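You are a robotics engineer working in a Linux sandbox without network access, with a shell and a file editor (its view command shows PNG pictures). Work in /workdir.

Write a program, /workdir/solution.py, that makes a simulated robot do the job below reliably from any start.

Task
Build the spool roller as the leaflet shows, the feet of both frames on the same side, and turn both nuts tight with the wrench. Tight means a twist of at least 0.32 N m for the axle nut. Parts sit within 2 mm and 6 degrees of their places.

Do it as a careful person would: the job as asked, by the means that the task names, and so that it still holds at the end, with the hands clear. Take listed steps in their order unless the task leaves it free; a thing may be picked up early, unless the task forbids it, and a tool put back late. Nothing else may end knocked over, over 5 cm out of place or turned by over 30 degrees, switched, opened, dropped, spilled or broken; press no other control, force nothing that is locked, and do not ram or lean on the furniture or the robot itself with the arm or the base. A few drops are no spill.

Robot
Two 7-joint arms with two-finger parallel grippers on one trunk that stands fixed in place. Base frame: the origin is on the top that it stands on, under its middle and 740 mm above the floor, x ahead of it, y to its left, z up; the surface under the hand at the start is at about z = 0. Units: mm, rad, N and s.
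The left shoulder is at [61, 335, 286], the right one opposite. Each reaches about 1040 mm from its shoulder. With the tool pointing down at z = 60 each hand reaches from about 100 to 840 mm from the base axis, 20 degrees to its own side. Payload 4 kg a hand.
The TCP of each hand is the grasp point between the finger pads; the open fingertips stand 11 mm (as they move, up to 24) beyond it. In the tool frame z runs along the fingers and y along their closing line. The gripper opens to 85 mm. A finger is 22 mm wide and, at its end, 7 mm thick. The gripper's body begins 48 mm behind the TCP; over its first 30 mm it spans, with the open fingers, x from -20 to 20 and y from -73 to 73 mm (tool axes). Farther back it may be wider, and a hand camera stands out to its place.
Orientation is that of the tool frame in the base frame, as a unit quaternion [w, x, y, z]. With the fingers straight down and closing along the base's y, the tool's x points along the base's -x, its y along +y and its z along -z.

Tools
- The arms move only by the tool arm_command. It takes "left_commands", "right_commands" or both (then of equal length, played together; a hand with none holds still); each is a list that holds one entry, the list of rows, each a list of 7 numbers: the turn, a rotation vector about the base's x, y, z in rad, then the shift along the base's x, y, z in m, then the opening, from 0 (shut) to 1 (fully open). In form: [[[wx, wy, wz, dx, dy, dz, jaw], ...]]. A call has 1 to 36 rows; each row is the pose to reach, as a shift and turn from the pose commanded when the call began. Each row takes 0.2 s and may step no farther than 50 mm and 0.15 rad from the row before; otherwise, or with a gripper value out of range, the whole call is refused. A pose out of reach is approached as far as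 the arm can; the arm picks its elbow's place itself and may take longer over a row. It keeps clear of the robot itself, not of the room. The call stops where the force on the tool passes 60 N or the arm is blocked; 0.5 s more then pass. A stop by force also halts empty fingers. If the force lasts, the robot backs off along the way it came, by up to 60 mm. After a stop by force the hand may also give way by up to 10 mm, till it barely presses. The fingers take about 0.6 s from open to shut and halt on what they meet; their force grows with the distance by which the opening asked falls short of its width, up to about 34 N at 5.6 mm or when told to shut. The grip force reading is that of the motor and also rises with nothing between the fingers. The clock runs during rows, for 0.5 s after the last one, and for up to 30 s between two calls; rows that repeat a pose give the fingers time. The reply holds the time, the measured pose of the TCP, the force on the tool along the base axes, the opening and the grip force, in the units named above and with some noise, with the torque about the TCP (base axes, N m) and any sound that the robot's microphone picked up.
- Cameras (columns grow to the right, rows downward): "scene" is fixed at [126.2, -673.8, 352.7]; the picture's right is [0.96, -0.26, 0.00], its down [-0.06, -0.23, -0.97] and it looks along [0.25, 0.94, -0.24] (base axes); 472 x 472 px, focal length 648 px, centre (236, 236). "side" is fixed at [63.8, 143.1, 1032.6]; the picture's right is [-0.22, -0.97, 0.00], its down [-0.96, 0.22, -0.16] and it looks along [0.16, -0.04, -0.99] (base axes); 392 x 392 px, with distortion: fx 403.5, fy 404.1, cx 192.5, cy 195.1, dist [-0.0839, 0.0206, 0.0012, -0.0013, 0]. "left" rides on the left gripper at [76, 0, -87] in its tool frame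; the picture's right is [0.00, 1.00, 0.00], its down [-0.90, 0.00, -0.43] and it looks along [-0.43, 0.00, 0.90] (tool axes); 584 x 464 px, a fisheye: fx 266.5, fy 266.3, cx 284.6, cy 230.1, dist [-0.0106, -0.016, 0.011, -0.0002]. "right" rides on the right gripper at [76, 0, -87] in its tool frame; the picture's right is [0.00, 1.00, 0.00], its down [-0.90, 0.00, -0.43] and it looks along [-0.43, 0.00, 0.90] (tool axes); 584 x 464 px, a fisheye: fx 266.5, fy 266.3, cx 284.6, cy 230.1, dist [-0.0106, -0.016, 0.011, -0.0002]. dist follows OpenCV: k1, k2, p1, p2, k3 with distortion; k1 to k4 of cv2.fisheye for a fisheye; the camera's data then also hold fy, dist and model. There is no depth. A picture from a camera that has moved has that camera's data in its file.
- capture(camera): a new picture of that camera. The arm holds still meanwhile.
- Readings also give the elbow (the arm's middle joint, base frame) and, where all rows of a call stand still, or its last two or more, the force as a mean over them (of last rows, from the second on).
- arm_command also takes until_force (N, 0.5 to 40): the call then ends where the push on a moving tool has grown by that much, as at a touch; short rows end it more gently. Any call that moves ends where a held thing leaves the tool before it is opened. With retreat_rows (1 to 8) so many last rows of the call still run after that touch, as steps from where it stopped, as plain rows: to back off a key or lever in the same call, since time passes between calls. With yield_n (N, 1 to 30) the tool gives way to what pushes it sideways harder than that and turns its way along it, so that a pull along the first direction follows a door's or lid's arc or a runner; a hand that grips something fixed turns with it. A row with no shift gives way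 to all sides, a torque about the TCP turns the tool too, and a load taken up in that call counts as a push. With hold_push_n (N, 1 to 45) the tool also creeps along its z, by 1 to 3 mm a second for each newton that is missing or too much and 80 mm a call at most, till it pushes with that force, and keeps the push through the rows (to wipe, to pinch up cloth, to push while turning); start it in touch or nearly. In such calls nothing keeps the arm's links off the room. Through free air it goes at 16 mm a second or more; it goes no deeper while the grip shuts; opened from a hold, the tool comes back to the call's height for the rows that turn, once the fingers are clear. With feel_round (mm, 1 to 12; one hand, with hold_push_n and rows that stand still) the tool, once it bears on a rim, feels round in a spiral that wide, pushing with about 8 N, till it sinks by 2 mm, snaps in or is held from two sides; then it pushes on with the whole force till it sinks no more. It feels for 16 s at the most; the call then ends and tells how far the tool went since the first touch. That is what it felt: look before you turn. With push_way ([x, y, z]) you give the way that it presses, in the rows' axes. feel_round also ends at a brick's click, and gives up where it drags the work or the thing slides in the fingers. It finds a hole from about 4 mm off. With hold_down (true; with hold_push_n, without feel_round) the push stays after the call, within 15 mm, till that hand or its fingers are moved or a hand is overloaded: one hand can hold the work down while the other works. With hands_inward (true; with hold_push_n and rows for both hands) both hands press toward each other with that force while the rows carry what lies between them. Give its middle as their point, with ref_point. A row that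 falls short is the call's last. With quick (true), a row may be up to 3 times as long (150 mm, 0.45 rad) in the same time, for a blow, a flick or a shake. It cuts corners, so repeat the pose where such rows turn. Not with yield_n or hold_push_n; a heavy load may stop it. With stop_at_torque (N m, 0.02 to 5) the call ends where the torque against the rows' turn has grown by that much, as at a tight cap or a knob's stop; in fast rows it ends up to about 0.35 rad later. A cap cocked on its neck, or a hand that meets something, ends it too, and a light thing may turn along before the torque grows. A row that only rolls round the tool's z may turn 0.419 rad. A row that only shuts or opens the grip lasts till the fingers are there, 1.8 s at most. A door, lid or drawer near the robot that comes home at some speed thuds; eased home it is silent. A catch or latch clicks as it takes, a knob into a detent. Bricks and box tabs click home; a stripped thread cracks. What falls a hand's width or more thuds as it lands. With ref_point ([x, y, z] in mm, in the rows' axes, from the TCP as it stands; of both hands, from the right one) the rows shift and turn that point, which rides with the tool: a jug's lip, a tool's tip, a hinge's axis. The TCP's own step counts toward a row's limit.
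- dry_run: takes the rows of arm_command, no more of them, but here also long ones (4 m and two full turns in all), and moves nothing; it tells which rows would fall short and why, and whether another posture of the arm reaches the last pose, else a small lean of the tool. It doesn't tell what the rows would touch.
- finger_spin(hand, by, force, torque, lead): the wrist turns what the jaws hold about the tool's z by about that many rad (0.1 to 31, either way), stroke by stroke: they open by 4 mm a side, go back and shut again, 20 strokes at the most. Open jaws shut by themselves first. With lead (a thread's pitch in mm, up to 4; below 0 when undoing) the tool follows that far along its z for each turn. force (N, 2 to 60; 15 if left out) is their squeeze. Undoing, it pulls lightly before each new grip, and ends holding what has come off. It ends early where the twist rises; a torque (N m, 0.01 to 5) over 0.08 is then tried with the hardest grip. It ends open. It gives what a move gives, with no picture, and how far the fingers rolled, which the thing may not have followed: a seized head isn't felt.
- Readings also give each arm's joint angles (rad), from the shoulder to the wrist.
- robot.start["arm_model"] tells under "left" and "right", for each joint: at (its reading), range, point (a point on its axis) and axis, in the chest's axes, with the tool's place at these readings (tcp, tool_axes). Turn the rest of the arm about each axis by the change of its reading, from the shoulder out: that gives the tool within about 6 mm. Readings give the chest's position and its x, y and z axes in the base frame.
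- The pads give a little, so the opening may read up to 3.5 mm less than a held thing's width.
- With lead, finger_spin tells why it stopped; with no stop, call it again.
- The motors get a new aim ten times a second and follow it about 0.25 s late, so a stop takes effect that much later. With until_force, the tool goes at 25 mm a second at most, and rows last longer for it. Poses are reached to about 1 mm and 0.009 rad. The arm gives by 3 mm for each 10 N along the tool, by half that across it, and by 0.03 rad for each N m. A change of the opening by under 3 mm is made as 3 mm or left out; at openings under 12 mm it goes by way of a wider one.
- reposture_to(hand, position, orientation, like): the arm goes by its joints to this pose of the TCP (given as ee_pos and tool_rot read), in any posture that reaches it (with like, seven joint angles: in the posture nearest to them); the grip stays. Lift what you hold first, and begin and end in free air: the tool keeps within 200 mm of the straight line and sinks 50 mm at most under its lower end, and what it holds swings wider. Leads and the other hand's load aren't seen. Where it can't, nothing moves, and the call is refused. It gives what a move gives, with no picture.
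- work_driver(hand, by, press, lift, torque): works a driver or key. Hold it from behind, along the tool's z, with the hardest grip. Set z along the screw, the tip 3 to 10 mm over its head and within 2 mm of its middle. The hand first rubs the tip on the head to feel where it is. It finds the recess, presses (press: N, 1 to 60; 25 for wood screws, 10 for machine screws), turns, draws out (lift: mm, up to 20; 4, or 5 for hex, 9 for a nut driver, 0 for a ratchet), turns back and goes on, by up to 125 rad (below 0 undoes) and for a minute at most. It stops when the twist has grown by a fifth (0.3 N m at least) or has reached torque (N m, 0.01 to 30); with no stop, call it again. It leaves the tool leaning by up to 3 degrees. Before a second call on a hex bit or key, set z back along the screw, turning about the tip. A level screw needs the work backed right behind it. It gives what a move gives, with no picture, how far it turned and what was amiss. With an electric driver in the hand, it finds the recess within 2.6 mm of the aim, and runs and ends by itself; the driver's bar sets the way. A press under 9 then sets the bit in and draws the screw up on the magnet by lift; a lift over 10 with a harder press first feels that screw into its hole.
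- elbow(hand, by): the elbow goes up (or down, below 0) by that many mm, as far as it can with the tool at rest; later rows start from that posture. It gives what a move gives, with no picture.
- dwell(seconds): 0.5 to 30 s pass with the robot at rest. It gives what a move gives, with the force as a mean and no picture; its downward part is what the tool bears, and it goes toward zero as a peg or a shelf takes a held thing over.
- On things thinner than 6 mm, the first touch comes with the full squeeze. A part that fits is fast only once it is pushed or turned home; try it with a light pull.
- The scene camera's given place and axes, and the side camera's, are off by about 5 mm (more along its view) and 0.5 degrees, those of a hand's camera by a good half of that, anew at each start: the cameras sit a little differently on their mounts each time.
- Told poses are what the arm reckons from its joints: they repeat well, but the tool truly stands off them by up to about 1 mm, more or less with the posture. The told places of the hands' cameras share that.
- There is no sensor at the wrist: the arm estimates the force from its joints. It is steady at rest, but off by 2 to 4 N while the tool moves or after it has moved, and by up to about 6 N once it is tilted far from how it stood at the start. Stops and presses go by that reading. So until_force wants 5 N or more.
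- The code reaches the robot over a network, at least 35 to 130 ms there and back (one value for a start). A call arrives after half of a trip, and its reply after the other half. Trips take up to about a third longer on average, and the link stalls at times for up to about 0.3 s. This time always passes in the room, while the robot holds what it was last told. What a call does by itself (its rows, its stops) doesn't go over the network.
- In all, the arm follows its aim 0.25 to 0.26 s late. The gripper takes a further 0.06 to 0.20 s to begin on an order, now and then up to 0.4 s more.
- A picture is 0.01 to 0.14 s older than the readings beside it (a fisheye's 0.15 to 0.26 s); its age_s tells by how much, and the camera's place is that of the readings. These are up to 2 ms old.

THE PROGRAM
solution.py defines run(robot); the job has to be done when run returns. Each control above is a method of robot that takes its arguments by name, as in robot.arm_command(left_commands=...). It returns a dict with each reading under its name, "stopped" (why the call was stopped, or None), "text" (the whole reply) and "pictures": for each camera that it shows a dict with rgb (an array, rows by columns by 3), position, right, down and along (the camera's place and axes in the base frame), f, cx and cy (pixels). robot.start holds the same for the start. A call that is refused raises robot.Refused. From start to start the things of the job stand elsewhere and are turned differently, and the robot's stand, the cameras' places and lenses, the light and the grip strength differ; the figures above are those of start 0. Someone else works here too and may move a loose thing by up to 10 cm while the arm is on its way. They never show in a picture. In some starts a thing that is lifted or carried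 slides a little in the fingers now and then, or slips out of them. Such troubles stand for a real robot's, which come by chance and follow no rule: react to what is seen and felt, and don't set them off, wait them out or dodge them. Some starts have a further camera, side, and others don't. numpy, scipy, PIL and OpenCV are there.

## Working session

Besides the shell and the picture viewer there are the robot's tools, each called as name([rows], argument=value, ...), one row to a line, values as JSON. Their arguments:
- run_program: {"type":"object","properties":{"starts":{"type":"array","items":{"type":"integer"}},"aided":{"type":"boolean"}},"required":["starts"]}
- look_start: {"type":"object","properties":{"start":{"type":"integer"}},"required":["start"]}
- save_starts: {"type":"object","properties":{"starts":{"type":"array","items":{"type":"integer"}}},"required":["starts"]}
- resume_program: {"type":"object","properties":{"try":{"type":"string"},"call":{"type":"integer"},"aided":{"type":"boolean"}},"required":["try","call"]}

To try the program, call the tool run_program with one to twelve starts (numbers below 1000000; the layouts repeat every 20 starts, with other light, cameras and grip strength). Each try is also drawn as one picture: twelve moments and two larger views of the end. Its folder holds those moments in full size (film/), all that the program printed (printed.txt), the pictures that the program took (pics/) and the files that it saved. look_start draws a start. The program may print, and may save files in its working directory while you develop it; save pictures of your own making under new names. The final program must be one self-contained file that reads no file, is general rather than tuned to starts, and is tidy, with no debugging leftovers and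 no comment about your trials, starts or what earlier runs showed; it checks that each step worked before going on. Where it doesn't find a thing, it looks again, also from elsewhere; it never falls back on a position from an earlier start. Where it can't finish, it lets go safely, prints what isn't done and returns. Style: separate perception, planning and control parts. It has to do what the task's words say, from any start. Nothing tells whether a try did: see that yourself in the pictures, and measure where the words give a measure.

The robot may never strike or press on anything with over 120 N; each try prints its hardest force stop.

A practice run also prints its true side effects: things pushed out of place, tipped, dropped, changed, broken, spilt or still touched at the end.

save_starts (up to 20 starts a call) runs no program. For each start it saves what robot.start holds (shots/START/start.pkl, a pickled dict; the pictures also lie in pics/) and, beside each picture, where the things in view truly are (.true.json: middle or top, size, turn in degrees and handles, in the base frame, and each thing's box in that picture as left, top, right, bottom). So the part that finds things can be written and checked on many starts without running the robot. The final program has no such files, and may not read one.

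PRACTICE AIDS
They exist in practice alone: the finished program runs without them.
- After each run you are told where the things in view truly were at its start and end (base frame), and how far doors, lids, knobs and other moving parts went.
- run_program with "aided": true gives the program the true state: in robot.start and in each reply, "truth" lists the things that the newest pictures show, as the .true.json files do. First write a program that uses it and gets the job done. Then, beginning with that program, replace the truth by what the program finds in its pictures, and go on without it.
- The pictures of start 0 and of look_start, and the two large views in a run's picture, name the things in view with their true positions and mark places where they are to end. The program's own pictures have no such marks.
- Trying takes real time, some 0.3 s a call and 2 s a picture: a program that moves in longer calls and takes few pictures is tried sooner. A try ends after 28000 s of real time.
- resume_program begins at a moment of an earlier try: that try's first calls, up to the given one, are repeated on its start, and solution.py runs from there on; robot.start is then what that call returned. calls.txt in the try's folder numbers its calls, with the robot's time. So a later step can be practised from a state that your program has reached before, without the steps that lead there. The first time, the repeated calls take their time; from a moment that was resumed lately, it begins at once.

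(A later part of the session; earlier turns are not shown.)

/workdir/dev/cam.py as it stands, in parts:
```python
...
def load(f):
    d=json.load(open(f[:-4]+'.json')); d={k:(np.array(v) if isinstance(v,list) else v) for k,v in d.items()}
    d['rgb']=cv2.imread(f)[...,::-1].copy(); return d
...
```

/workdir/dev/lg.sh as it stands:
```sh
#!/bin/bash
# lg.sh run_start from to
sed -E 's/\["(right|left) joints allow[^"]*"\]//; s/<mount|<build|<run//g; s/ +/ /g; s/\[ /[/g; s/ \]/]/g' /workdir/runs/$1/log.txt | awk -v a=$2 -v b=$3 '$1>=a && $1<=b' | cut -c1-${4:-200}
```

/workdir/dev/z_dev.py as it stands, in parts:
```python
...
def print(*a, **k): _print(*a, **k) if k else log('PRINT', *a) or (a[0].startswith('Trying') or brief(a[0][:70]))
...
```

```bash
cd /workdir && T=$(grep -m1 "## |lroll" runs/011_start144/log.txt | awk '{print $1}'); dev/lg.sh 011_start144 $T $(python3 -c "print($T+42)") 170 | sed 's/<thread_on<attempt//; s/ T \[[^]]*\]//'; grep -h "look_again roller\|in_hand.*roller" runs/011_start144/log.txt | sed 's/  */ /g' | cut -c1-190
```

```text
 257.2 l take<fetch<attempt [371.4 -145.5 130.4] y-150.2 t0.1 r261 d [0.2 -0.3 0.3] F [-1.4 -1.1 1.2] w 48.4 W540
 257.2 look 31
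 257.2 look_again roller [371.3 -145.13 48.05] up s0.84 truth-est [-0.3 1.13 -0.05] tilt 0 moved 0.1
 257.2 ## |lroll
 257.2 grasp Pose(place=array([371.3 , -145.13, 85.09]), yaw=np.float64(3.6651914291880923), tilt=np.float64(0.0)) [0. 0. 37.05] 0.01939971279624171
 258.9 l go<pick<take<fetch [371.4 -145.5 130.4] y-150.2 t0.1 r261 d [0.1 -0.4 0.] F [-1.2 -1. 1.2] w 48.4 W544
 261.7 l touch<pick<take<fetch [371.6 -145. 85.3] y-150.2 t0.1 r261 d [0.3 0.1 0.2] F [-0.5 -0.4 0.7] w 48.4 W547
 262.8 l nudge<grip<pick<take [371.7 -145.1 85.4] y-149.7 t0.1 r261 d [0.4 0. 0.3] F [0.1 -0.3 0.9] w 35.6 W550
 264.2 l go<rise<pick<take [372.2 -145.5 101.7] y-149.7 t0.1 r261 d [0.9 -0.4 0.3] F [-1. -0.6 -0.1] w 35.6 W553
 267.0 l travel<hover [305.6 -40.7 210.8] y-149.7 t0.2 r263 d [0.1 0.4 -0.5] F [-0.5 -0.7 1.8] w 35.6 W557
 268.0 l hover [305.7 -40.8 211.] y-149.7 t0.2 r263 d [0.2 0.3 -0.3] F [-0.3 -0.7 1.8] w 35.6 W559
 268.0 look 32
 268.0 refit True axle frame [302.92 -93.67 18.36] up s0.72 truth-est [2.07 3.2 6.64] tilt 0 yaw -86.62
 268.0 in_hand [-0.37 0. 37.25] -> [-0.37 0. 37.25] roller [305.36 -40.85 173.75] up s0.84 truth-est [-0.36 0.85 0.25] tilt 0
 269.4 l go<feel_for [299.9 -43.4 199.8] y-150.2 t0.2 r263 d [-0.4 0.2 -0.5] F [-0.8 -1. -0.2] w 35.6 W561
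 271.4 l touch<feel_for [300.6 -43.7 186.2] y-150.2 t0.2 r263 d [0.3 -0.1 -0.1] F [-1. -0.8 0.7] w 35.6 W566
 275.2 l touch [300.5 -43.9 114.7] y-150.2 t-0.0 r261 d [0.2 -0.3 16.1] F [-1.5 0. 1.] w 35.6 stopped in row 17 (left hand): the fo
 276.2 l go<rise [300.4 -43.7 117.8] y-150.2 t-0.1 r261 d [-0.1 0.2 0.1] F [-0.7 0.4 0.1] w 35.6 W583
 277.1 l go<feel_for [299.7 -43.6 111.6] y-149.7 t0.1 r262 d [-0.6 -0. -0.] F [0. 0. 0.8] w 35.6 W587
 278.5 l touch<feel_for [300.7 -43.5 109.1] y-149.9 t0.1 r262 d [0.4 0.1 7.] F [-0.3 -1.1 1.7] w 35.6 stopped in row 4 (left hand): 
 279.5 l go<rise<feel_for<thread_on [300.5 -43.5 112.3] y-149.7 t0.1 r262 d [-0.2 0. 0.2] F [-0.2 -1.3 0.] w 35.6 W599
 280.4 l go<feel_for [299. -44.3 111.4] y-149.8 t0.0 r262 d [-0.2 -0.1 -0.2] F [-1.1 -0.7 0.3] w 35.6 W602
 282.0 l touch<feel_for [299.4 -44.2 109.] y-149.8 t0.0 r262 d [0.2 0. 6.9] F [-0.7 -1.1 0.] w 35.6 stopped in row 5 (left hand): t
 282.9 l go<rise<feel_for<thread_on [299.5 -44.2 111.8] y-150.3 t0.1 r261 d [0.1 0. -0.2] F [-1.3 -1.8 -1.3] w 35.6 W611
 283.9 l go<feel_for [300.9 -42.9 111.8] y-150.3 t0.1 r261 d [-0.5 0. 0.2] F [-2. -1.6 -1.2] w 35.6 W614
 285.4 l touch<feel_for [301.9 -42.9 108.5] y-150.0 t-0.2 r261 d [0.5 0. 6.4] F [-1.8 -1.6 -0.1] w 35.6 stopped in row 5 (left hand
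 286.4 l go<rise<feel_for<thread_on [301.4 -43. 112.] y-150.0 t-0.1 r261 d [-0.5 -0.1 0.5] F [-1.6 -2.5 -1.6] w 35.6 W624
 287.4 l go<feel_for [299.4 -44.5 111.6] y-150.0 t-0.2 r261 d [-0.9 0.4 -0.] F [-1. -1.8 -1.1] w 35.6 W626
 288.8 l touch<feel_for [299.8 -44.6 108.9] y-150.0 t0.0 r261 d [-0.5 0.3 6.8] F [0.2 -0.8 -0.6] w 35.6 stopped in row 4 (left hand)
 289.7 l go<rise<feel_for<thread_on [299.8 -44.6 111.8] y-150.0 t0.0 r261 d [0. 0. -0.1] F [-1. 0.1 -1.6] w 35.6 W634
 290.7 l go<feel_for [300.6 -42.6 111.9] y-150.0 t0.0 r261 d [0.3 -0.3 0.3] F [-1.3 0.6 -1.] w 35.6 W636
 292.1 l touch<feel_for [301. -42.7 108.7] y-150.0 t0.0 r261 d [0.7 -0.4 6.6] F [-1.4 1.8 0.9] w 35.6 stopped in row 4 (left hand): 
 293.1 l go<rise<feel_for<thread_on [300.4 -42.5 112.] y-150.0 t0.0 r261 d [-0.6 0.2 0.3] F [-1.4 0.3 -0.1] w 35.6 W645
 294.0 l go<feel_for [300.9 -43.8 111.6] y-150.0 t0.0 r261 d [-0.5 0.4 -0.] F [-1.4 1. 0.3] w 35.6 W648
 295.6 l touch<feel_for [301.4 -43.7 108.6] y-150.1 t-0.2 r261 d [-0. 0.5 6.5] F [-2.4 -0.3 0.4] w 35.6 stopped in row 5 (left hand)
 296.6 l go<rise<feel_for<thread_on [301.6 -44.3 111.5] y-150.1 t-0.1 r261 d [0.2 -0.6 -0.1] F [-3.5 -0.1 -0.6] w 35.6 W658
 297.5 l go<feel_for [298.8 -43. 111.3] y-150.1 t0.0 r261 d [-0.4 -0.1 -0.3] F [-2.4 -0.2 -0.2] w 35.6 W662
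 299.1 l touch<feel_for [299.7 -43.3 108.6] y-150.1 t0.0 r261 d [0.5 -0.4 6.5] F [-1.7 -0.4 0.5] w 35.6 stopped in row 5 (left hand): 
 257.2 look_again roller [ 371.3 -145.13 48.05] up s0.84 truth-est [-0.3 1.13 -0.05] tilt 0 moved 0.1
 268.0 in_hand [-0.37 0. 37.25] -> [-0.37 0. 37.25] roller [305.36 -40.85 173.75] up s0.84 truth-est [-0.36 0.85 0.25] tilt 0
 371.1 look_again roller [379.53 100.41 47.83] up s0.85 truth-est [-0.53 0.59 0.17] tilt 0 moved 15.0
 377.2 look_again roller [379.31 99.96 47.83] up s0.90 truth-est [-0.31 1.04 0.17] tilt 0 moved 0.5
 388.3 in_hand [-0.31 0. 37.27] -> [-0.31 0. 37.27] roller [301.56 -47.05 174.03] up s0.90 truth-est [-0.56 1.05 -0.03] tilt 0
 486.1 look_again roller [337.96 90.14 48. ] up s0.83 truth-est [-0.96 -0.14 0. ] tilt 0 moved 4.9
 497.9 in_hand [-0.35 0. 37.6 ] -> [-0.35 0. 37.6 ] roller [296.96 -46.9 174.5 ] up s0.83 truth-est [-0.96 0.9 0.5 ] tilt 0
 605.2 look_again roller [352.26 165.89 47.97] up s0.88 truth-est [-0.26 1.11 0.03] tilt 0 moved 1.5
 617.1 in_hand [-0.34 0. 36.73] -> [-0.34 0. 36.73] roller [306.34 -40.91 174.08] up s0.88 truth-est [-0.34 0.91 -0.08] tilt 1
 652.9 look_again roller [327.77 87.27 47.97] up s0.83 truth-est [0.23 0.73 0.03] tilt 0 moved 0.4
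 658.7 look_again roller [327.94 87.24 47.97] up s0.85 truth-est [0.06 0.76 0.03] tilt 0 moved 0.2
 670.9 in_hand [ 0.05 0. 37.03] -> [ 0.05 0. 37.03] roller [ 304.58 -140.98 174.47] up s0.85 truth-est [-0.58 0.98 -0.47] tilt 1
```

```bash
cd /workdir && T=$(grep "## |rbear" runs/011_start150/log.txt | tail -1 | awk '{print $1}'); dev/lg.sh 011_start150 $T $(python3 -c "print($T+28)") 200 | sed 's/<thread_on<attempt//; s/ T \[[^]]*\]//'; python3 -c "
import pickle
L=pickle.load(open('runs/011_start150/looks.pkl','rb'))
for k,l in enumerate(L):
  if abs(l['t']-$T-20)<25: print(k,l['t'],l['why'],[(t['centre'],t['tilt']) for t in l['truth'] if 'bearing' in t['name'] and t['centre'][2]>100],[t['centre'] for t in l['truth'] if 'axle frame' in t['name']])"
```

```text
 366.7 r take<fetch<attempt [293.2 226.8 120.7] y-105.3 t-0.3 r185 d [0.7 -0.3 0.6] F [0. -2. 0.3] w 32.4 W772
 366.7 look 33
 366.7 look_again bearing [290.16 228.05 22.5] up s0.95 truth-est [-0.16 -0.05 0.5] tilt 0 moved 2.5
 366.7 ## |rbear
 366.7 grasp Pose(place=array([290.16, 228.05, 44.15]), yaw=np.float64(4.4505895925855405), tilt=np.float64(0.0)) [0. 0. 21.65] 0.008777547045818679
 368.3 r go<pick<take<fetch [290.8 227.9 120.5] y-104.7 t-0.3 r185 d [0.6 -0.2 -0.2] F [0. -1.8 -0.1] w 32.4 W775
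 372.2 r touch<pick<take<fetch [290.3 226.9 43.7] y-104.8 t-0.4 r185 d [0.1 -1.2 -0.4] F [0.9 -1.1 0.8] w 32.4 W778
 373.2 r nudge<grip<pick<take [290.1 227.5 44.7] y-104.8 t0.2 r185 d [-0.1 -0.6 0.6] F [0. -0.6 1.5] w 21.1 W783
 374.5 r go<rise<pick<take [289.6 228.1 60.8] y-104.8 t0.1 r185 d [-0.6 0. 0.1] F [0.2 -2.1 -1.] w 21.1 W788
 378.1 r travel<hover [304. -92.3 165.3] y-135.1 t-0.1 r181 d [0.3 -0.3 0.6] F [0.7 0.9 -0.5] w 21.1 W794
 379.2 r hover [304. -92.1 165.3] y-135.1 t-0.1 r182 d [0.3 -0.1 0.6] F [0.8 0.9 -0.4] w 21.1 W795
 379.2 look 34
 379.2 refit True axle frame [305.13 -40.56 17.69] up s0.85 truth-est [-0.13 0.52 0.31] tilt 0 yaw -90.25
 379.2 in_hand [1.23 0. 21.19] -> [1.23 0. 21.19] bearing [304.83 -91.28 144.1] up s0.95 truth-est [-0.83 -0.72 -1.1] tilt 0
 380.4 r go [303.8 -92.2 154.4] y-135.1 t-0.1 r182 d [-0.2 -0.8 -0.3] F [0.2 -0.2 0.] w 21.1 W798
 382.6 r press [302.5 -92.5 142.7] y-135.1 t0.3 r183 d [2.6 3. 11.5] F [0.2 0. -2.2] w 21.1 stopped in row 8 (right hand): the force on the tool changed by as much 
 382.6 press ended -5.99
 383.8 r nudge<grip<release<thread_on [303. -92.6 144.] y-135.1 t-0.1 r182 d [0.5 -0.1 1.3] F [0.1 -1.1 0.3] w 31.9 W817
 384.8 r go<rise<clear_axle<thread_on [302.9 -93.4 165.5] y-135.1 t-0.1 r182 d [0.4 -0.9 1.3] F [1.5 -0.7 0.4] w 31.9 W818
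 385.7 r go<rise<clear_axle<thread_on [302.6 -91.9 164.6] y-135.1 t0.3 r182 d [0.1 0.6 0.4] F [1.4 -0.8 0.5] w 31.9 W819
 386.8 r inspect [302.6 -91.9 164.6] y-135.1 t0.3 r182 d [0.1 0.6 0.4] F [1.4 -0.8 0.5] w 31.9 W820
 386.8 look 35
 386.8 refit True axle frame [305.03 -40.62 17.69] up s0.82 truth-est [-0.03 0.62 0.31] tilt 0 yaw -90.01
 386.8 height bearing [305.02 -90.62 96.19] up s0.00 truth-est [-2.02 -1.38 29.81] tilt 32
 386.8 ## h-
 390.4 r travel<look_from<inspect [303.3 -70.4 165.1] y-59.9 t-0.2 r247 d [0.3 -0.1 0.1] F [0.5 -1.2 -0.9] w 85.2 W824
 391.5 r look_from<inspect [303.3 -70.3 165.1] y-59.9 t-0.2 r247 d [0.3 -0. 0.1] F [0.6 -1.2 -0.9] w 85.2 W825
 391.5 look 36
 391.5 refit True axle frame [304.89 -40.53 17.69] up s0.87 truth-est [0.11 0.52 0.31] tilt 0 yaw -90.04
 391.5 height bearing [304.85 -90.53 96.19] up s0.00 truth-est [-1.85 -1.47 29.81] tilt 32
 391.5 ## h-
33 366.7 take<fetch<attempt<mount [] [[296.0, -40.0, 70.0]]
34 379.2 hover<thread_on<attempt<mount [([304.0, -92.0, 143.0], 0)] [[296.0, -40.0, 70.0]]
35 386.8 inspect<mount<build<run [([303.0, -92.0, 126.0], 32)] [[296.0, -40.0, 70.0]]
36 391.5 look_from<inspect<mount<build [([303.0, -92.0, 126.0], 32)] [[296.0, -40.0, 70.0]]
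37 396.2 look_from<inspect<mount<build [([303.0, -92.0, 126.0], 32)] [[296.0, -40.0, 70.0]]
38 399.4 look_from<find_part<take<fetch [([303.0, -92.0, 126.0], 32)] [[296.0, -40.0, 70.0]]
39 403.0 look_from<find_part<take<fetch [([303.0, -92.0, 126.0], 32)] [[296.0, -40.0, 70.0]]
40 407.6 look_from<find_part<take<fetch [([303.0, -92.0, 126.0], 32)] [[296.0, -40.0, 70.0]]
```

```bash
cd /workdir && ls && wc -l src/*.py dev/*.py && cat src/a_geometry.py
```

```text
__pycache__
build.sh
dev
pics
runs
shots
solution.py
src
src_v1
start0
summ.py
   253 src/a_geometry.py
   492 src/b_perception.py
   439 src/c_planning.py
   131 src/d_control.py
   502 src/e_job.py
    19 dev/cam.py
    32 dev/ds.py
     6 dev/ed.py
   184 dev/mock.py
    15 dev/mont.py
    23 dev/rl.py
    19 dev/st1.py
    19 dev/t1.py
    12 dev/t10.py
     7 dev/t2.py
    14 dev/t3.py
    16 dev/t4.py
    10 dev/t5.py
    24 dev/t6.py
    21 dev/t7.py
    15 dev/t8.py
    27 dev/t9.py
    16 dev/t_cal.py
    14 dev/t_plan.py
    15 dev/t_surv.py
    19 dev/t_y.py
    22 dev/x1.py
    12 dev/x2.py
    41 dev/x3.py
    62 dev/x4.py
    33 dev/x5.py
    35 dev/x6.py
    36 dev/xlib.py
    25 dev/y1.py
    79 dev/z_dev.py
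  2689 total
"""Builds the spool roller from its kit and tightens both nuts with the spanner.

Lengths are in mm, angles in rad, forces in N; poses are in the robot's base frame.
The parts of this file: geometry and the kit, perception, planning, control, the job.
"""
import itertools
from dataclasses import dataclass, field, replace
from functools import cached_property, lru_cache

import cv2
import numpy as np
from scipy import ndimage
from scipy.spatial.transform import Rotation

# ======================================================================================
# Geometry and the kit
# ======================================================================================

UP = np.array([0.0, 0.0, 1.0])
DEG = np.pi / 180


class Trouble(Exception):
    """A step did not work."""


class NoRoom(Trouble):
    """No pose is both in reach and clear for what is to be done at a place."""

    def __init__(self, what, place):
        super().__init__(f"found no way to {what}")
        self.place = place


def turn(vector):
    return Rotation.from_rotvec(np.asarray(vector, float)).as_matrix()


def turn_vector(matrix):
    return Rotation.from_matrix(matrix).as_rotvec()


def turn_z(angle):
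    return turn(UP * angle)


def turn_y(angle):
    return turn([0, angle, 0])


def unit(vectors):
    return vectors / np.maximum(np.linalg.norm(vectors, axis=-1, keepdims=True), 1e-9)


def heading(vector):
    return np.arctan2(vector[1], vector[0])


def way(angle):
    return np.array([np.cos(angle), np.sin(angle), 0.0])


def wrap(angle, period=2 * np.pi):
    return (angle + period / 2) % period - period / 2


def at_height(point, z):
    return np.array([point[0], point[1], z])


def apart(a, b):
    """Distance as seen from above."""
    return np.hypot(a[0] - b[0], a[1] - b[1])


class Prism:
    """A convex outline (counter-clockwise, in its body's xy plane) drawn out along z."""

    def __init__(self, outline, low, high):
        self.outline, self.low, self.high = np.array(outline, float), low, high
        count = len(self.outline)
        edges = np.roll(self.outline, -1, axis=0) - self.outline
        sides = unit(np.c_[edges[:, 1], -edges[:, 0], np.zeros(count)])
        self.normals = np.vstack([sides, UP, -UP])
        self.offsets = np.r_[np.sum(sides[:, :2] * self.outline, axis=1), high, -low]
        self.corners = np.vstack([np.c_[self.outline, np.full(count, z)] for z in (low, high)])

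    def entry(self, eye, rays):
        """How far along each ray from the eye the prism begins; infinite where it is missed."""
        slope = rays @ self.normals.T
        along = (self.offsets - self.normals @ eye) / np.where(abs(slope) < 1e-9, 1e-9, slope)
        enter = np.where(slope < 0, along, -np.inf).max(axis=1)
        leave = np.where(slope >= 0, along, np.inf).min(axis=1)
        return np.where((enter <= leave + 1e-6) & (leave > 0), enter, np.inf)

    def contour(self, eye, step):
        """Points of the silhouette seen from the eye: their tangents, their outward directions,
        and how wide the side face looks that lies between each of them and the nearer end face."""
        count = len(self.outline)
        facing = self.normals @ eye > self.offsets
        sides, here = facing[:count], np.arange(count)
        ahead = (here + 1) % count
        pairs = np.vstack([np.c_[here, ahead][sides != facing[count + 1]],
                           np.c_[here, ahead][sides != facing[count]] + count,
                           np.c_[here, here + count][sides != np.roll(sides, 1)]])
        starts, spans = self.corners[pairs[:, 0]], np.diff(self.corners[pairs], axis=1)[:, 0]
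        shares = np.ceil(np.linalg.norm(spans, axis=1) / step).astype(int)
        edge = np.repeat(np.arange(len(pairs)), shares)
        part = (np.arange(len(edge)) - np.repeat(np.cumsum(shares) - shares, shares) + 0.5) / shares[edge]
        points, tangents = starts[edge] + part[:, None] * spans[edge], unit(spans[edge])
        outward = unit(np.cross(tangents, points - eye))
        outward *= np.sign(np.sum(outward * (points - self.corners.mean(axis=0)), axis=1))[:, None]
        farther = facing[count] & (points[:, 2] == self.low) | facing[count + 1] & (points[:, 2] == self.high)
        return points, tangents, outward, farther * (self.high - self.low) * abs(outward[:, 2])


def circle(radius, count):
    angles = np.arange(count) * 2 * np.pi / count
    return radius * np.c_[np.cos(angles), np.sin(angles), np.zeros(count)]


def disc(radius, low, high, x=0.0, y=0.0, corners=24):
    return Prism(circle(radius, corners)[:, :2] + [x, y], low, high)


def box(x, y, z):
    return Prism([(x[0], y[0]), (x[1], y[0]), (x[1], y[1]), (x[0], y[1])], *z)


def frame_plate():
    """Either frame: x runs through its two holes, and its feet point along -y."""
    foot = np.array([(48.0, -32), (72, -32), (64, -14), (36, -14)])
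    return [box((36, 64), (-14, 14), (-4, 4)), box((-64, -36), (-14, 14), (-4, 4)),
            box((-36, 36), (-14, 4), (-4, 4)), Prism(foot, -4, 4), Prism(foot[::-1] * [-1, 1], -4, 4)]


def spanner_faces():
    """The upper faces of ring, handle and jaw: the origin lies in the ring, x runs along the handle."""
    stations = [(8, 5.8), (30, 5.2), (70, 5.6), (110, 6.8), (138, 8.8)]
    handle = [Prism([(a, -p), (b, -q), (b, q), (a, p)], 2, 2) for (a, p), (b, q) in zip(stations, stations[1:])]
    return [disc(10.4, 4.5, 4.5), *handle, disc(14.3, 3, 3, 148)]


@dataclass(eq=False)
class Kind:
    name: str
    colour: str             # the colour feature that sets it off
    seen: list              # the prisms that show this colour
    solid: list             # the prisms that take up room
    height: float = 0.0
    width: float = 0.0      # between the fingers
    holders: tuple = ()     # where the board has a peg or rest for it: x, y, height of its middle, yaw
    holes: tuple = ()       # rims in its upper face inside which the colour ends
    covers: tuple = ()      # those of its solid prisms that may hide the coloured ones

    @cached_property
    def corners(self):
        return np.vstack([prism.corners for prism in self.solid])


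BOARD_TOP = 14.0
AXLE_TIP = 126.0
AXLE_X = (-50.0, 50.0)
THREAD_PITCH = 1.25

AXLES = [disc(4, 4, 108, x, corners=12) for x in AXLE_X]
NEST = [box(x, y, (-4, 3)) for x, y in (((-31, 31), (4.3, 12)), ((-31, 31), (-22, -14.3)),
                                        ((64.3, 72), (-13, 10)), ((-72, -64.3), (-13, 10)))]
SPOOL = [disc(18, -34, -30), disc(15, -30, 30), disc(18, 30, 34)]
AXLE_FRAME = Kind("axle frame", "teal", frame_plate(), frame_plate() + AXLES + NEST, 8, covers=(*AXLES, *NEST))
SIDE_FRAME = Kind("side frame", "blue", frame_plate(), frame_plate(), 8, 18, ((200, 75, 28, 0),))
SPACER = Kind("spacer", "yellow", [disc(6.5, -4, 4)], [disc(6.5, -4, 4)], 8, 13,
              tuple((x, -74.5, 18, 0) for x in (-135.5, -180, -224.5, -269)))
ROLLER = Kind("roller", "orange", SPOOL, SPOOL, 68, 36)
BEARING = Kind("bearing", "red", [disc(9.1, 3.5, 3.5)], [disc(11, -3.5, 3.5)], 7, 22,
               tuple((x, -15, 22.5, 0) for x in (-118, -168, -218, -268)), (disc(6.1, 3.5, 3.5),))
NUT = Kind("nut", "steel", [disc(7.5, 3.25, 3.25, corners=6)], [disc(7.5, -3.25, 3.25, corners=6)], 6.5, 13,
           tuple((x, 0, 25.25, 30 * DEG) for x in (150, 205)))
SPANNER = Kind("spanner", "steel", spanner_faces(),
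               [disc(10.4, -4.5, 4.5), box((9, 138), (-6, 6), (-2, 2)), disc(14.5, -3, 3, 148)], 9, 11.5,
               ((119, -68, 28, 0),), (disc(7.2, 4.5, 4.5),))
PLANK = box((-300, 300), (-110, 110), (-7, 7))
FIXTURES = ([disc(3.5, 7, 18, x, y, 8) for x, y, *_ in BEARING.holders + NUT.holders]
            + [disc(3.5, 7, 15, x, y, 8) for x, y, *_ in SPACER.holders]
            + [box((x - 5, x + 5), (-81, -55), (7, 19)) for x in (160, 228)]
            + [box((x - 5, x + 5), (57, 83), (7, 17)) for x in (178, 222)])
BOARD = Kind("board", "wood", [PLANK], [PLANK, *FIXTURES], BOARD_TOP)

# The leaflet's steps: each kind of part with the height of its middle, and where along the frame it goes.
STEPS = [(SPACER, 26.0, AXLE_X), (BEARING, 33.5, AXLE_X), (ROLLER, 65.0, AXLE_X), (BEARING, 96.5, AXLE_X),
         (SPACER, 104.0, AXLE_X), (SIDE_FRAME, 112.0, (0.0,)), (NUT, 119.25, AXLE_X)]


@dataclass(eq=False)
class Body:
    kind: Kind
    place: np.ndarray
    axes: np.ndarray
    score: float = 0.0

    def to_world(self, points):
        return np.asarray(points, float) @ self.axes.T + self.place

    def to_local(self, points):
        return (points - self.place) @ self.axes

    def corners(self):
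        return self.to_world(self.kind.corners)

    def entry(self, eye, rays, prisms=None):
        eye, rays = self.to_local(eye), rays @ self.axes
        return np.min([prism.entry(eye, rays) for prism in prisms or self.kind.solid], axis=0)

    def within(self, carrier):
        """The same body in the axes of something that has a place and axes."""
        return replace(self, place=(self.place - carrier.place) @ carrier.axes, axes=carrier.axes.T @ self.axes)

    def carried_by(self, carrier):
        return replace(self, place=carrier.axes @ self.place + carrier.place, axes=carrier.axes @ self.axes)

    @property
    def upright(self):
        return abs(self.axes[2, 2]) > 0.9

    @property
    def yaw(self):
        return heading(self.axes[:, 0])


def beyond_board(board, points):
    """How far points lie outside the board as seen from above; below zero where they are over it."""
    return np.max(abs(board.to_local(points)[..., :2]) - PLANK.outline.max(axis=0), axis=-1)


def floor_under(board, point):
    return BOARD_TOP if beyond_board(board, point) < 1.5 else 0.0


def finger_reach(width):
    """How far the fingertips stand beyond the TCP at this opening."""
    return np.sqrt(57.5 ** 2 - (width / 2 - 5.6) ** 2) - 33.1


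def finger_boxes(width, wider=0.0):
    """Pads, finger backs and links from this opening to a wider one, as ranges along the tool's x, y and z."""
    tip, inner, outer = finger_reach(width), width / 2, max(width, wider) / 2
    one_side = [((-11, 11), (inner, outer + 7.5), (tip - 18, tip)),
                ((-12, 12), (inner, outer + 15), (tip - 38, tip - 18)),
                ((-19, 19), (inner, outer + 31), (tip - 60, tip - 38)),
                ((-20, 20), (0, max(outer + 31, 62)), (-100, min(tip - 60, -42)))]
    return [(x, side, z) for x, y, z in one_side for side in (y, (-y[1], -y[0]))]
```

```bash
cd /workdir && cat src/d_control.py
```

```text
# ======================================================================================
# Control
# ======================================================================================

FULLY_OPEN = 85.0
ROLL_ROW = 0.4      # a row that only rolls the tool may turn it this far
GIVE = 0.75         # the most that the arm yields to a push from below, for each N
DRAG_GIVE = 12.0    # how far it yields while it pushes a bearing along an axle
DRIFT = 0.33        # as it yields, the tool moves away from the shoulder by this share of that


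class Arm:
    """One arm with its gripper and its camera."""

    def __init__(self, robot, side):
        self.robot, self.side = robot, side
        self.limb = Limb(robot.start["arm_model"][side], robot.start["chest position"])
        self.read(robot.start)
        self.mount = Mount(robot.start["pictures"][side], self.place, self.axes)
        self.aim, self.aim_axes = self.place, self.axes     # as last commanded: rows count from there
        self.opening = min(self.width, FULLY_OPEN)          # as last asked
        self.held = None                                    # the part between the fingers, in the tool frame
        self.resting = self.calibrated = False

    def read(self, reply):
        def reading(name):
            return np.array(reply[f"{self.side}_{name}"], float)
        self.place, self.width = reading("ee_pos"), float(reading("gripper_width"))
        self.axes = Rotation.from_quat(np.roll(reading("tool_rot"), -1)).as_matrix()
        self.force, self.torque = reading("wrist_force"), reading("wrist_torque")
        self.roll = np.pi + reading("joint angles")[6] * (1 if self.side == "right" else -1)
        self.stopped = reply.get("stopped")

    @property
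    def pose(self):
        return Pose.of(self.place, self.axes)

    @property
    def aimed(self):
        return Pose.of(self.aim, self.aim_axes)

    def correct_aim(self, share=1.0):
        """Moves the reckoned aim by this share toward the measured pose."""
        self.aim = self.aim + share * (self.place - self.aim)
        self.aim_axes = turn(share * turn_vector(self.axes @ self.aim_axes.T)) @ self.aim_axes

    def play(self, rows, **options):
        """Plays rows of a turn and a shift, both counted from the aim."""
        listed = [[*map(float, spin), *(float(d) / 1000 for d in shift), self.opening / FULLY_OPEN] for spin, shift in rows]
        self.read(self.robot.arm_command(**{f"{self.side}_commands": [listed]}, **options))
        self.aim, self.aim_axes = self.aim + rows[-1][1], turn(rows[-1][0]) @ self.aim_axes
        if self.stopped:
            self.correct_aim()
        if self.held and self.width < 4:
            name, self.held = self.held.kind.name, None
            raise Trouble(f"the {name} slipped out of the fingers")

    def follow(self, poses, **options):
        """Moves through poses, one for each row; tells whether it was stopped on the way."""
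        while poses:
            rows = [np.array([turn_vector(pose.axes @ self.aim_axes.T), pose.place - self.aim]) for pose in poses[:33]]
            rows = list(itertools.takewhile(lambda row: np.linalg.norm(row[0]) < 2.9, rows))
            lead_in = int(np.max(np.linalg.norm(rows[0], axis=1) / [0.145, 48])) + 1
            self.play([rows[0] * k / lead_in for k in range(1, lead_in)] + rows, **options)
            if self.stopped:
                return True
            if not options and np.linalg.norm(self.place - self.aim) > 15:
                self.correct_aim()
                raise Trouble(f"the {self.side} arm fell short of its pose")
            poses = poses[len(rows):]
        return False

    def move(self, poses):
        """Moves through poses in free air."""
        if self.follow(poses + poses[-1:]):
            raise Trouble(f"the {self.side} arm met something on its way")
        self.correct_aim(0.3 if np.linalg.norm(self.place - self.aim) < 1.5 else 1.0)

    def go(self, goal, step=12.0):
        for _ in range(2):
            self.move(line(self.pose, goal, step))
            if np.linalg.norm(self.place - goal.place) < 1.5:
                return

    def rise(self, by, step=20.0):
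        self.go(self.aimed.at(self.place[2] + by), step)

    def touch(self, goal, force, gentle=6.0):
        """Goes down toward a pose, slowly over its last stretch, till it meets that force; tells whether it did."""
        start = self.aimed
        slow = goal.shifted(np.clip(start.place[2] - goal.place[2], 0, gentle) * UP)
        fast = line(start, slow, 5) if start.place[2] > slow.place[2] + 0.5 else []
        return self.follow(fast + line(fast[-1] if fast else start, goal, 1.6), until_force=force)

    def press(self, goal, force, touch=0.0, stop=True):
        """Pushes something from so far above a pose straight down; tells how far above that pose it got.

        With a hard stop there, the rows lead on beyond it till the force is reached."""
        heights = np.r_[np.arange(150, 0, -5), np.arange(0, -(GIVE * force + 3) * stop - 1, -2.5)]
        heights = heights[heights < self.aim[2] - goal.place[2] - 1]
        gives = np.clip(touch - heights, 0, DRAG_GIVE) + np.maximum(-heights - DRAG_GIVE, 0)
        inward = DRIFT * unit(at_height(self.limb.shoulder - goal.place, 0))
        if not self.follow([goal.shifted(z * UP + give * inward) for z, give in zip(heights, gives)], until_force=force):
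            self.follow([goal.at(self.place[2])] * 2, until_force=force)
        return self.place[2] - goal.place[2]

    def nudge(self, shift):
        self.play([(np.zeros(3), shift)])

    def grip(self, opening):
        self.opening = float(opening)
        self.nudge(np.zeros(3))

    def release(self):
        self.held = None
        self.grip(opening_for(self.width))

    def spin(self, angle, step=ROLL_ROW, **options):
        """Rolls the upright tool, clockwise as seen from above; tells how far it got."""
        before, count = self.roll, min(int(abs(angle) / step) + 1, 36)
        self.play([(-UP * angle * k / count, np.zeros(3)) for k in range(1, count + 1)], **options)
        return before - self.roll

    def twist_about(self, pivot):
        """The torque, in N m, with which the tool's load resists a clockwise turn about an upright axis."""
        return (self.torque + np.cross(self.place - pivot, self.force) / 1000)[2]

    def look(self):
        self.read(self.robot.dwell(seconds=0.5))
        picture = self.robot.capture(camera=self.side)["pictures"][self.side]
        return View(picture, self.place, self.width, self.mount)
```

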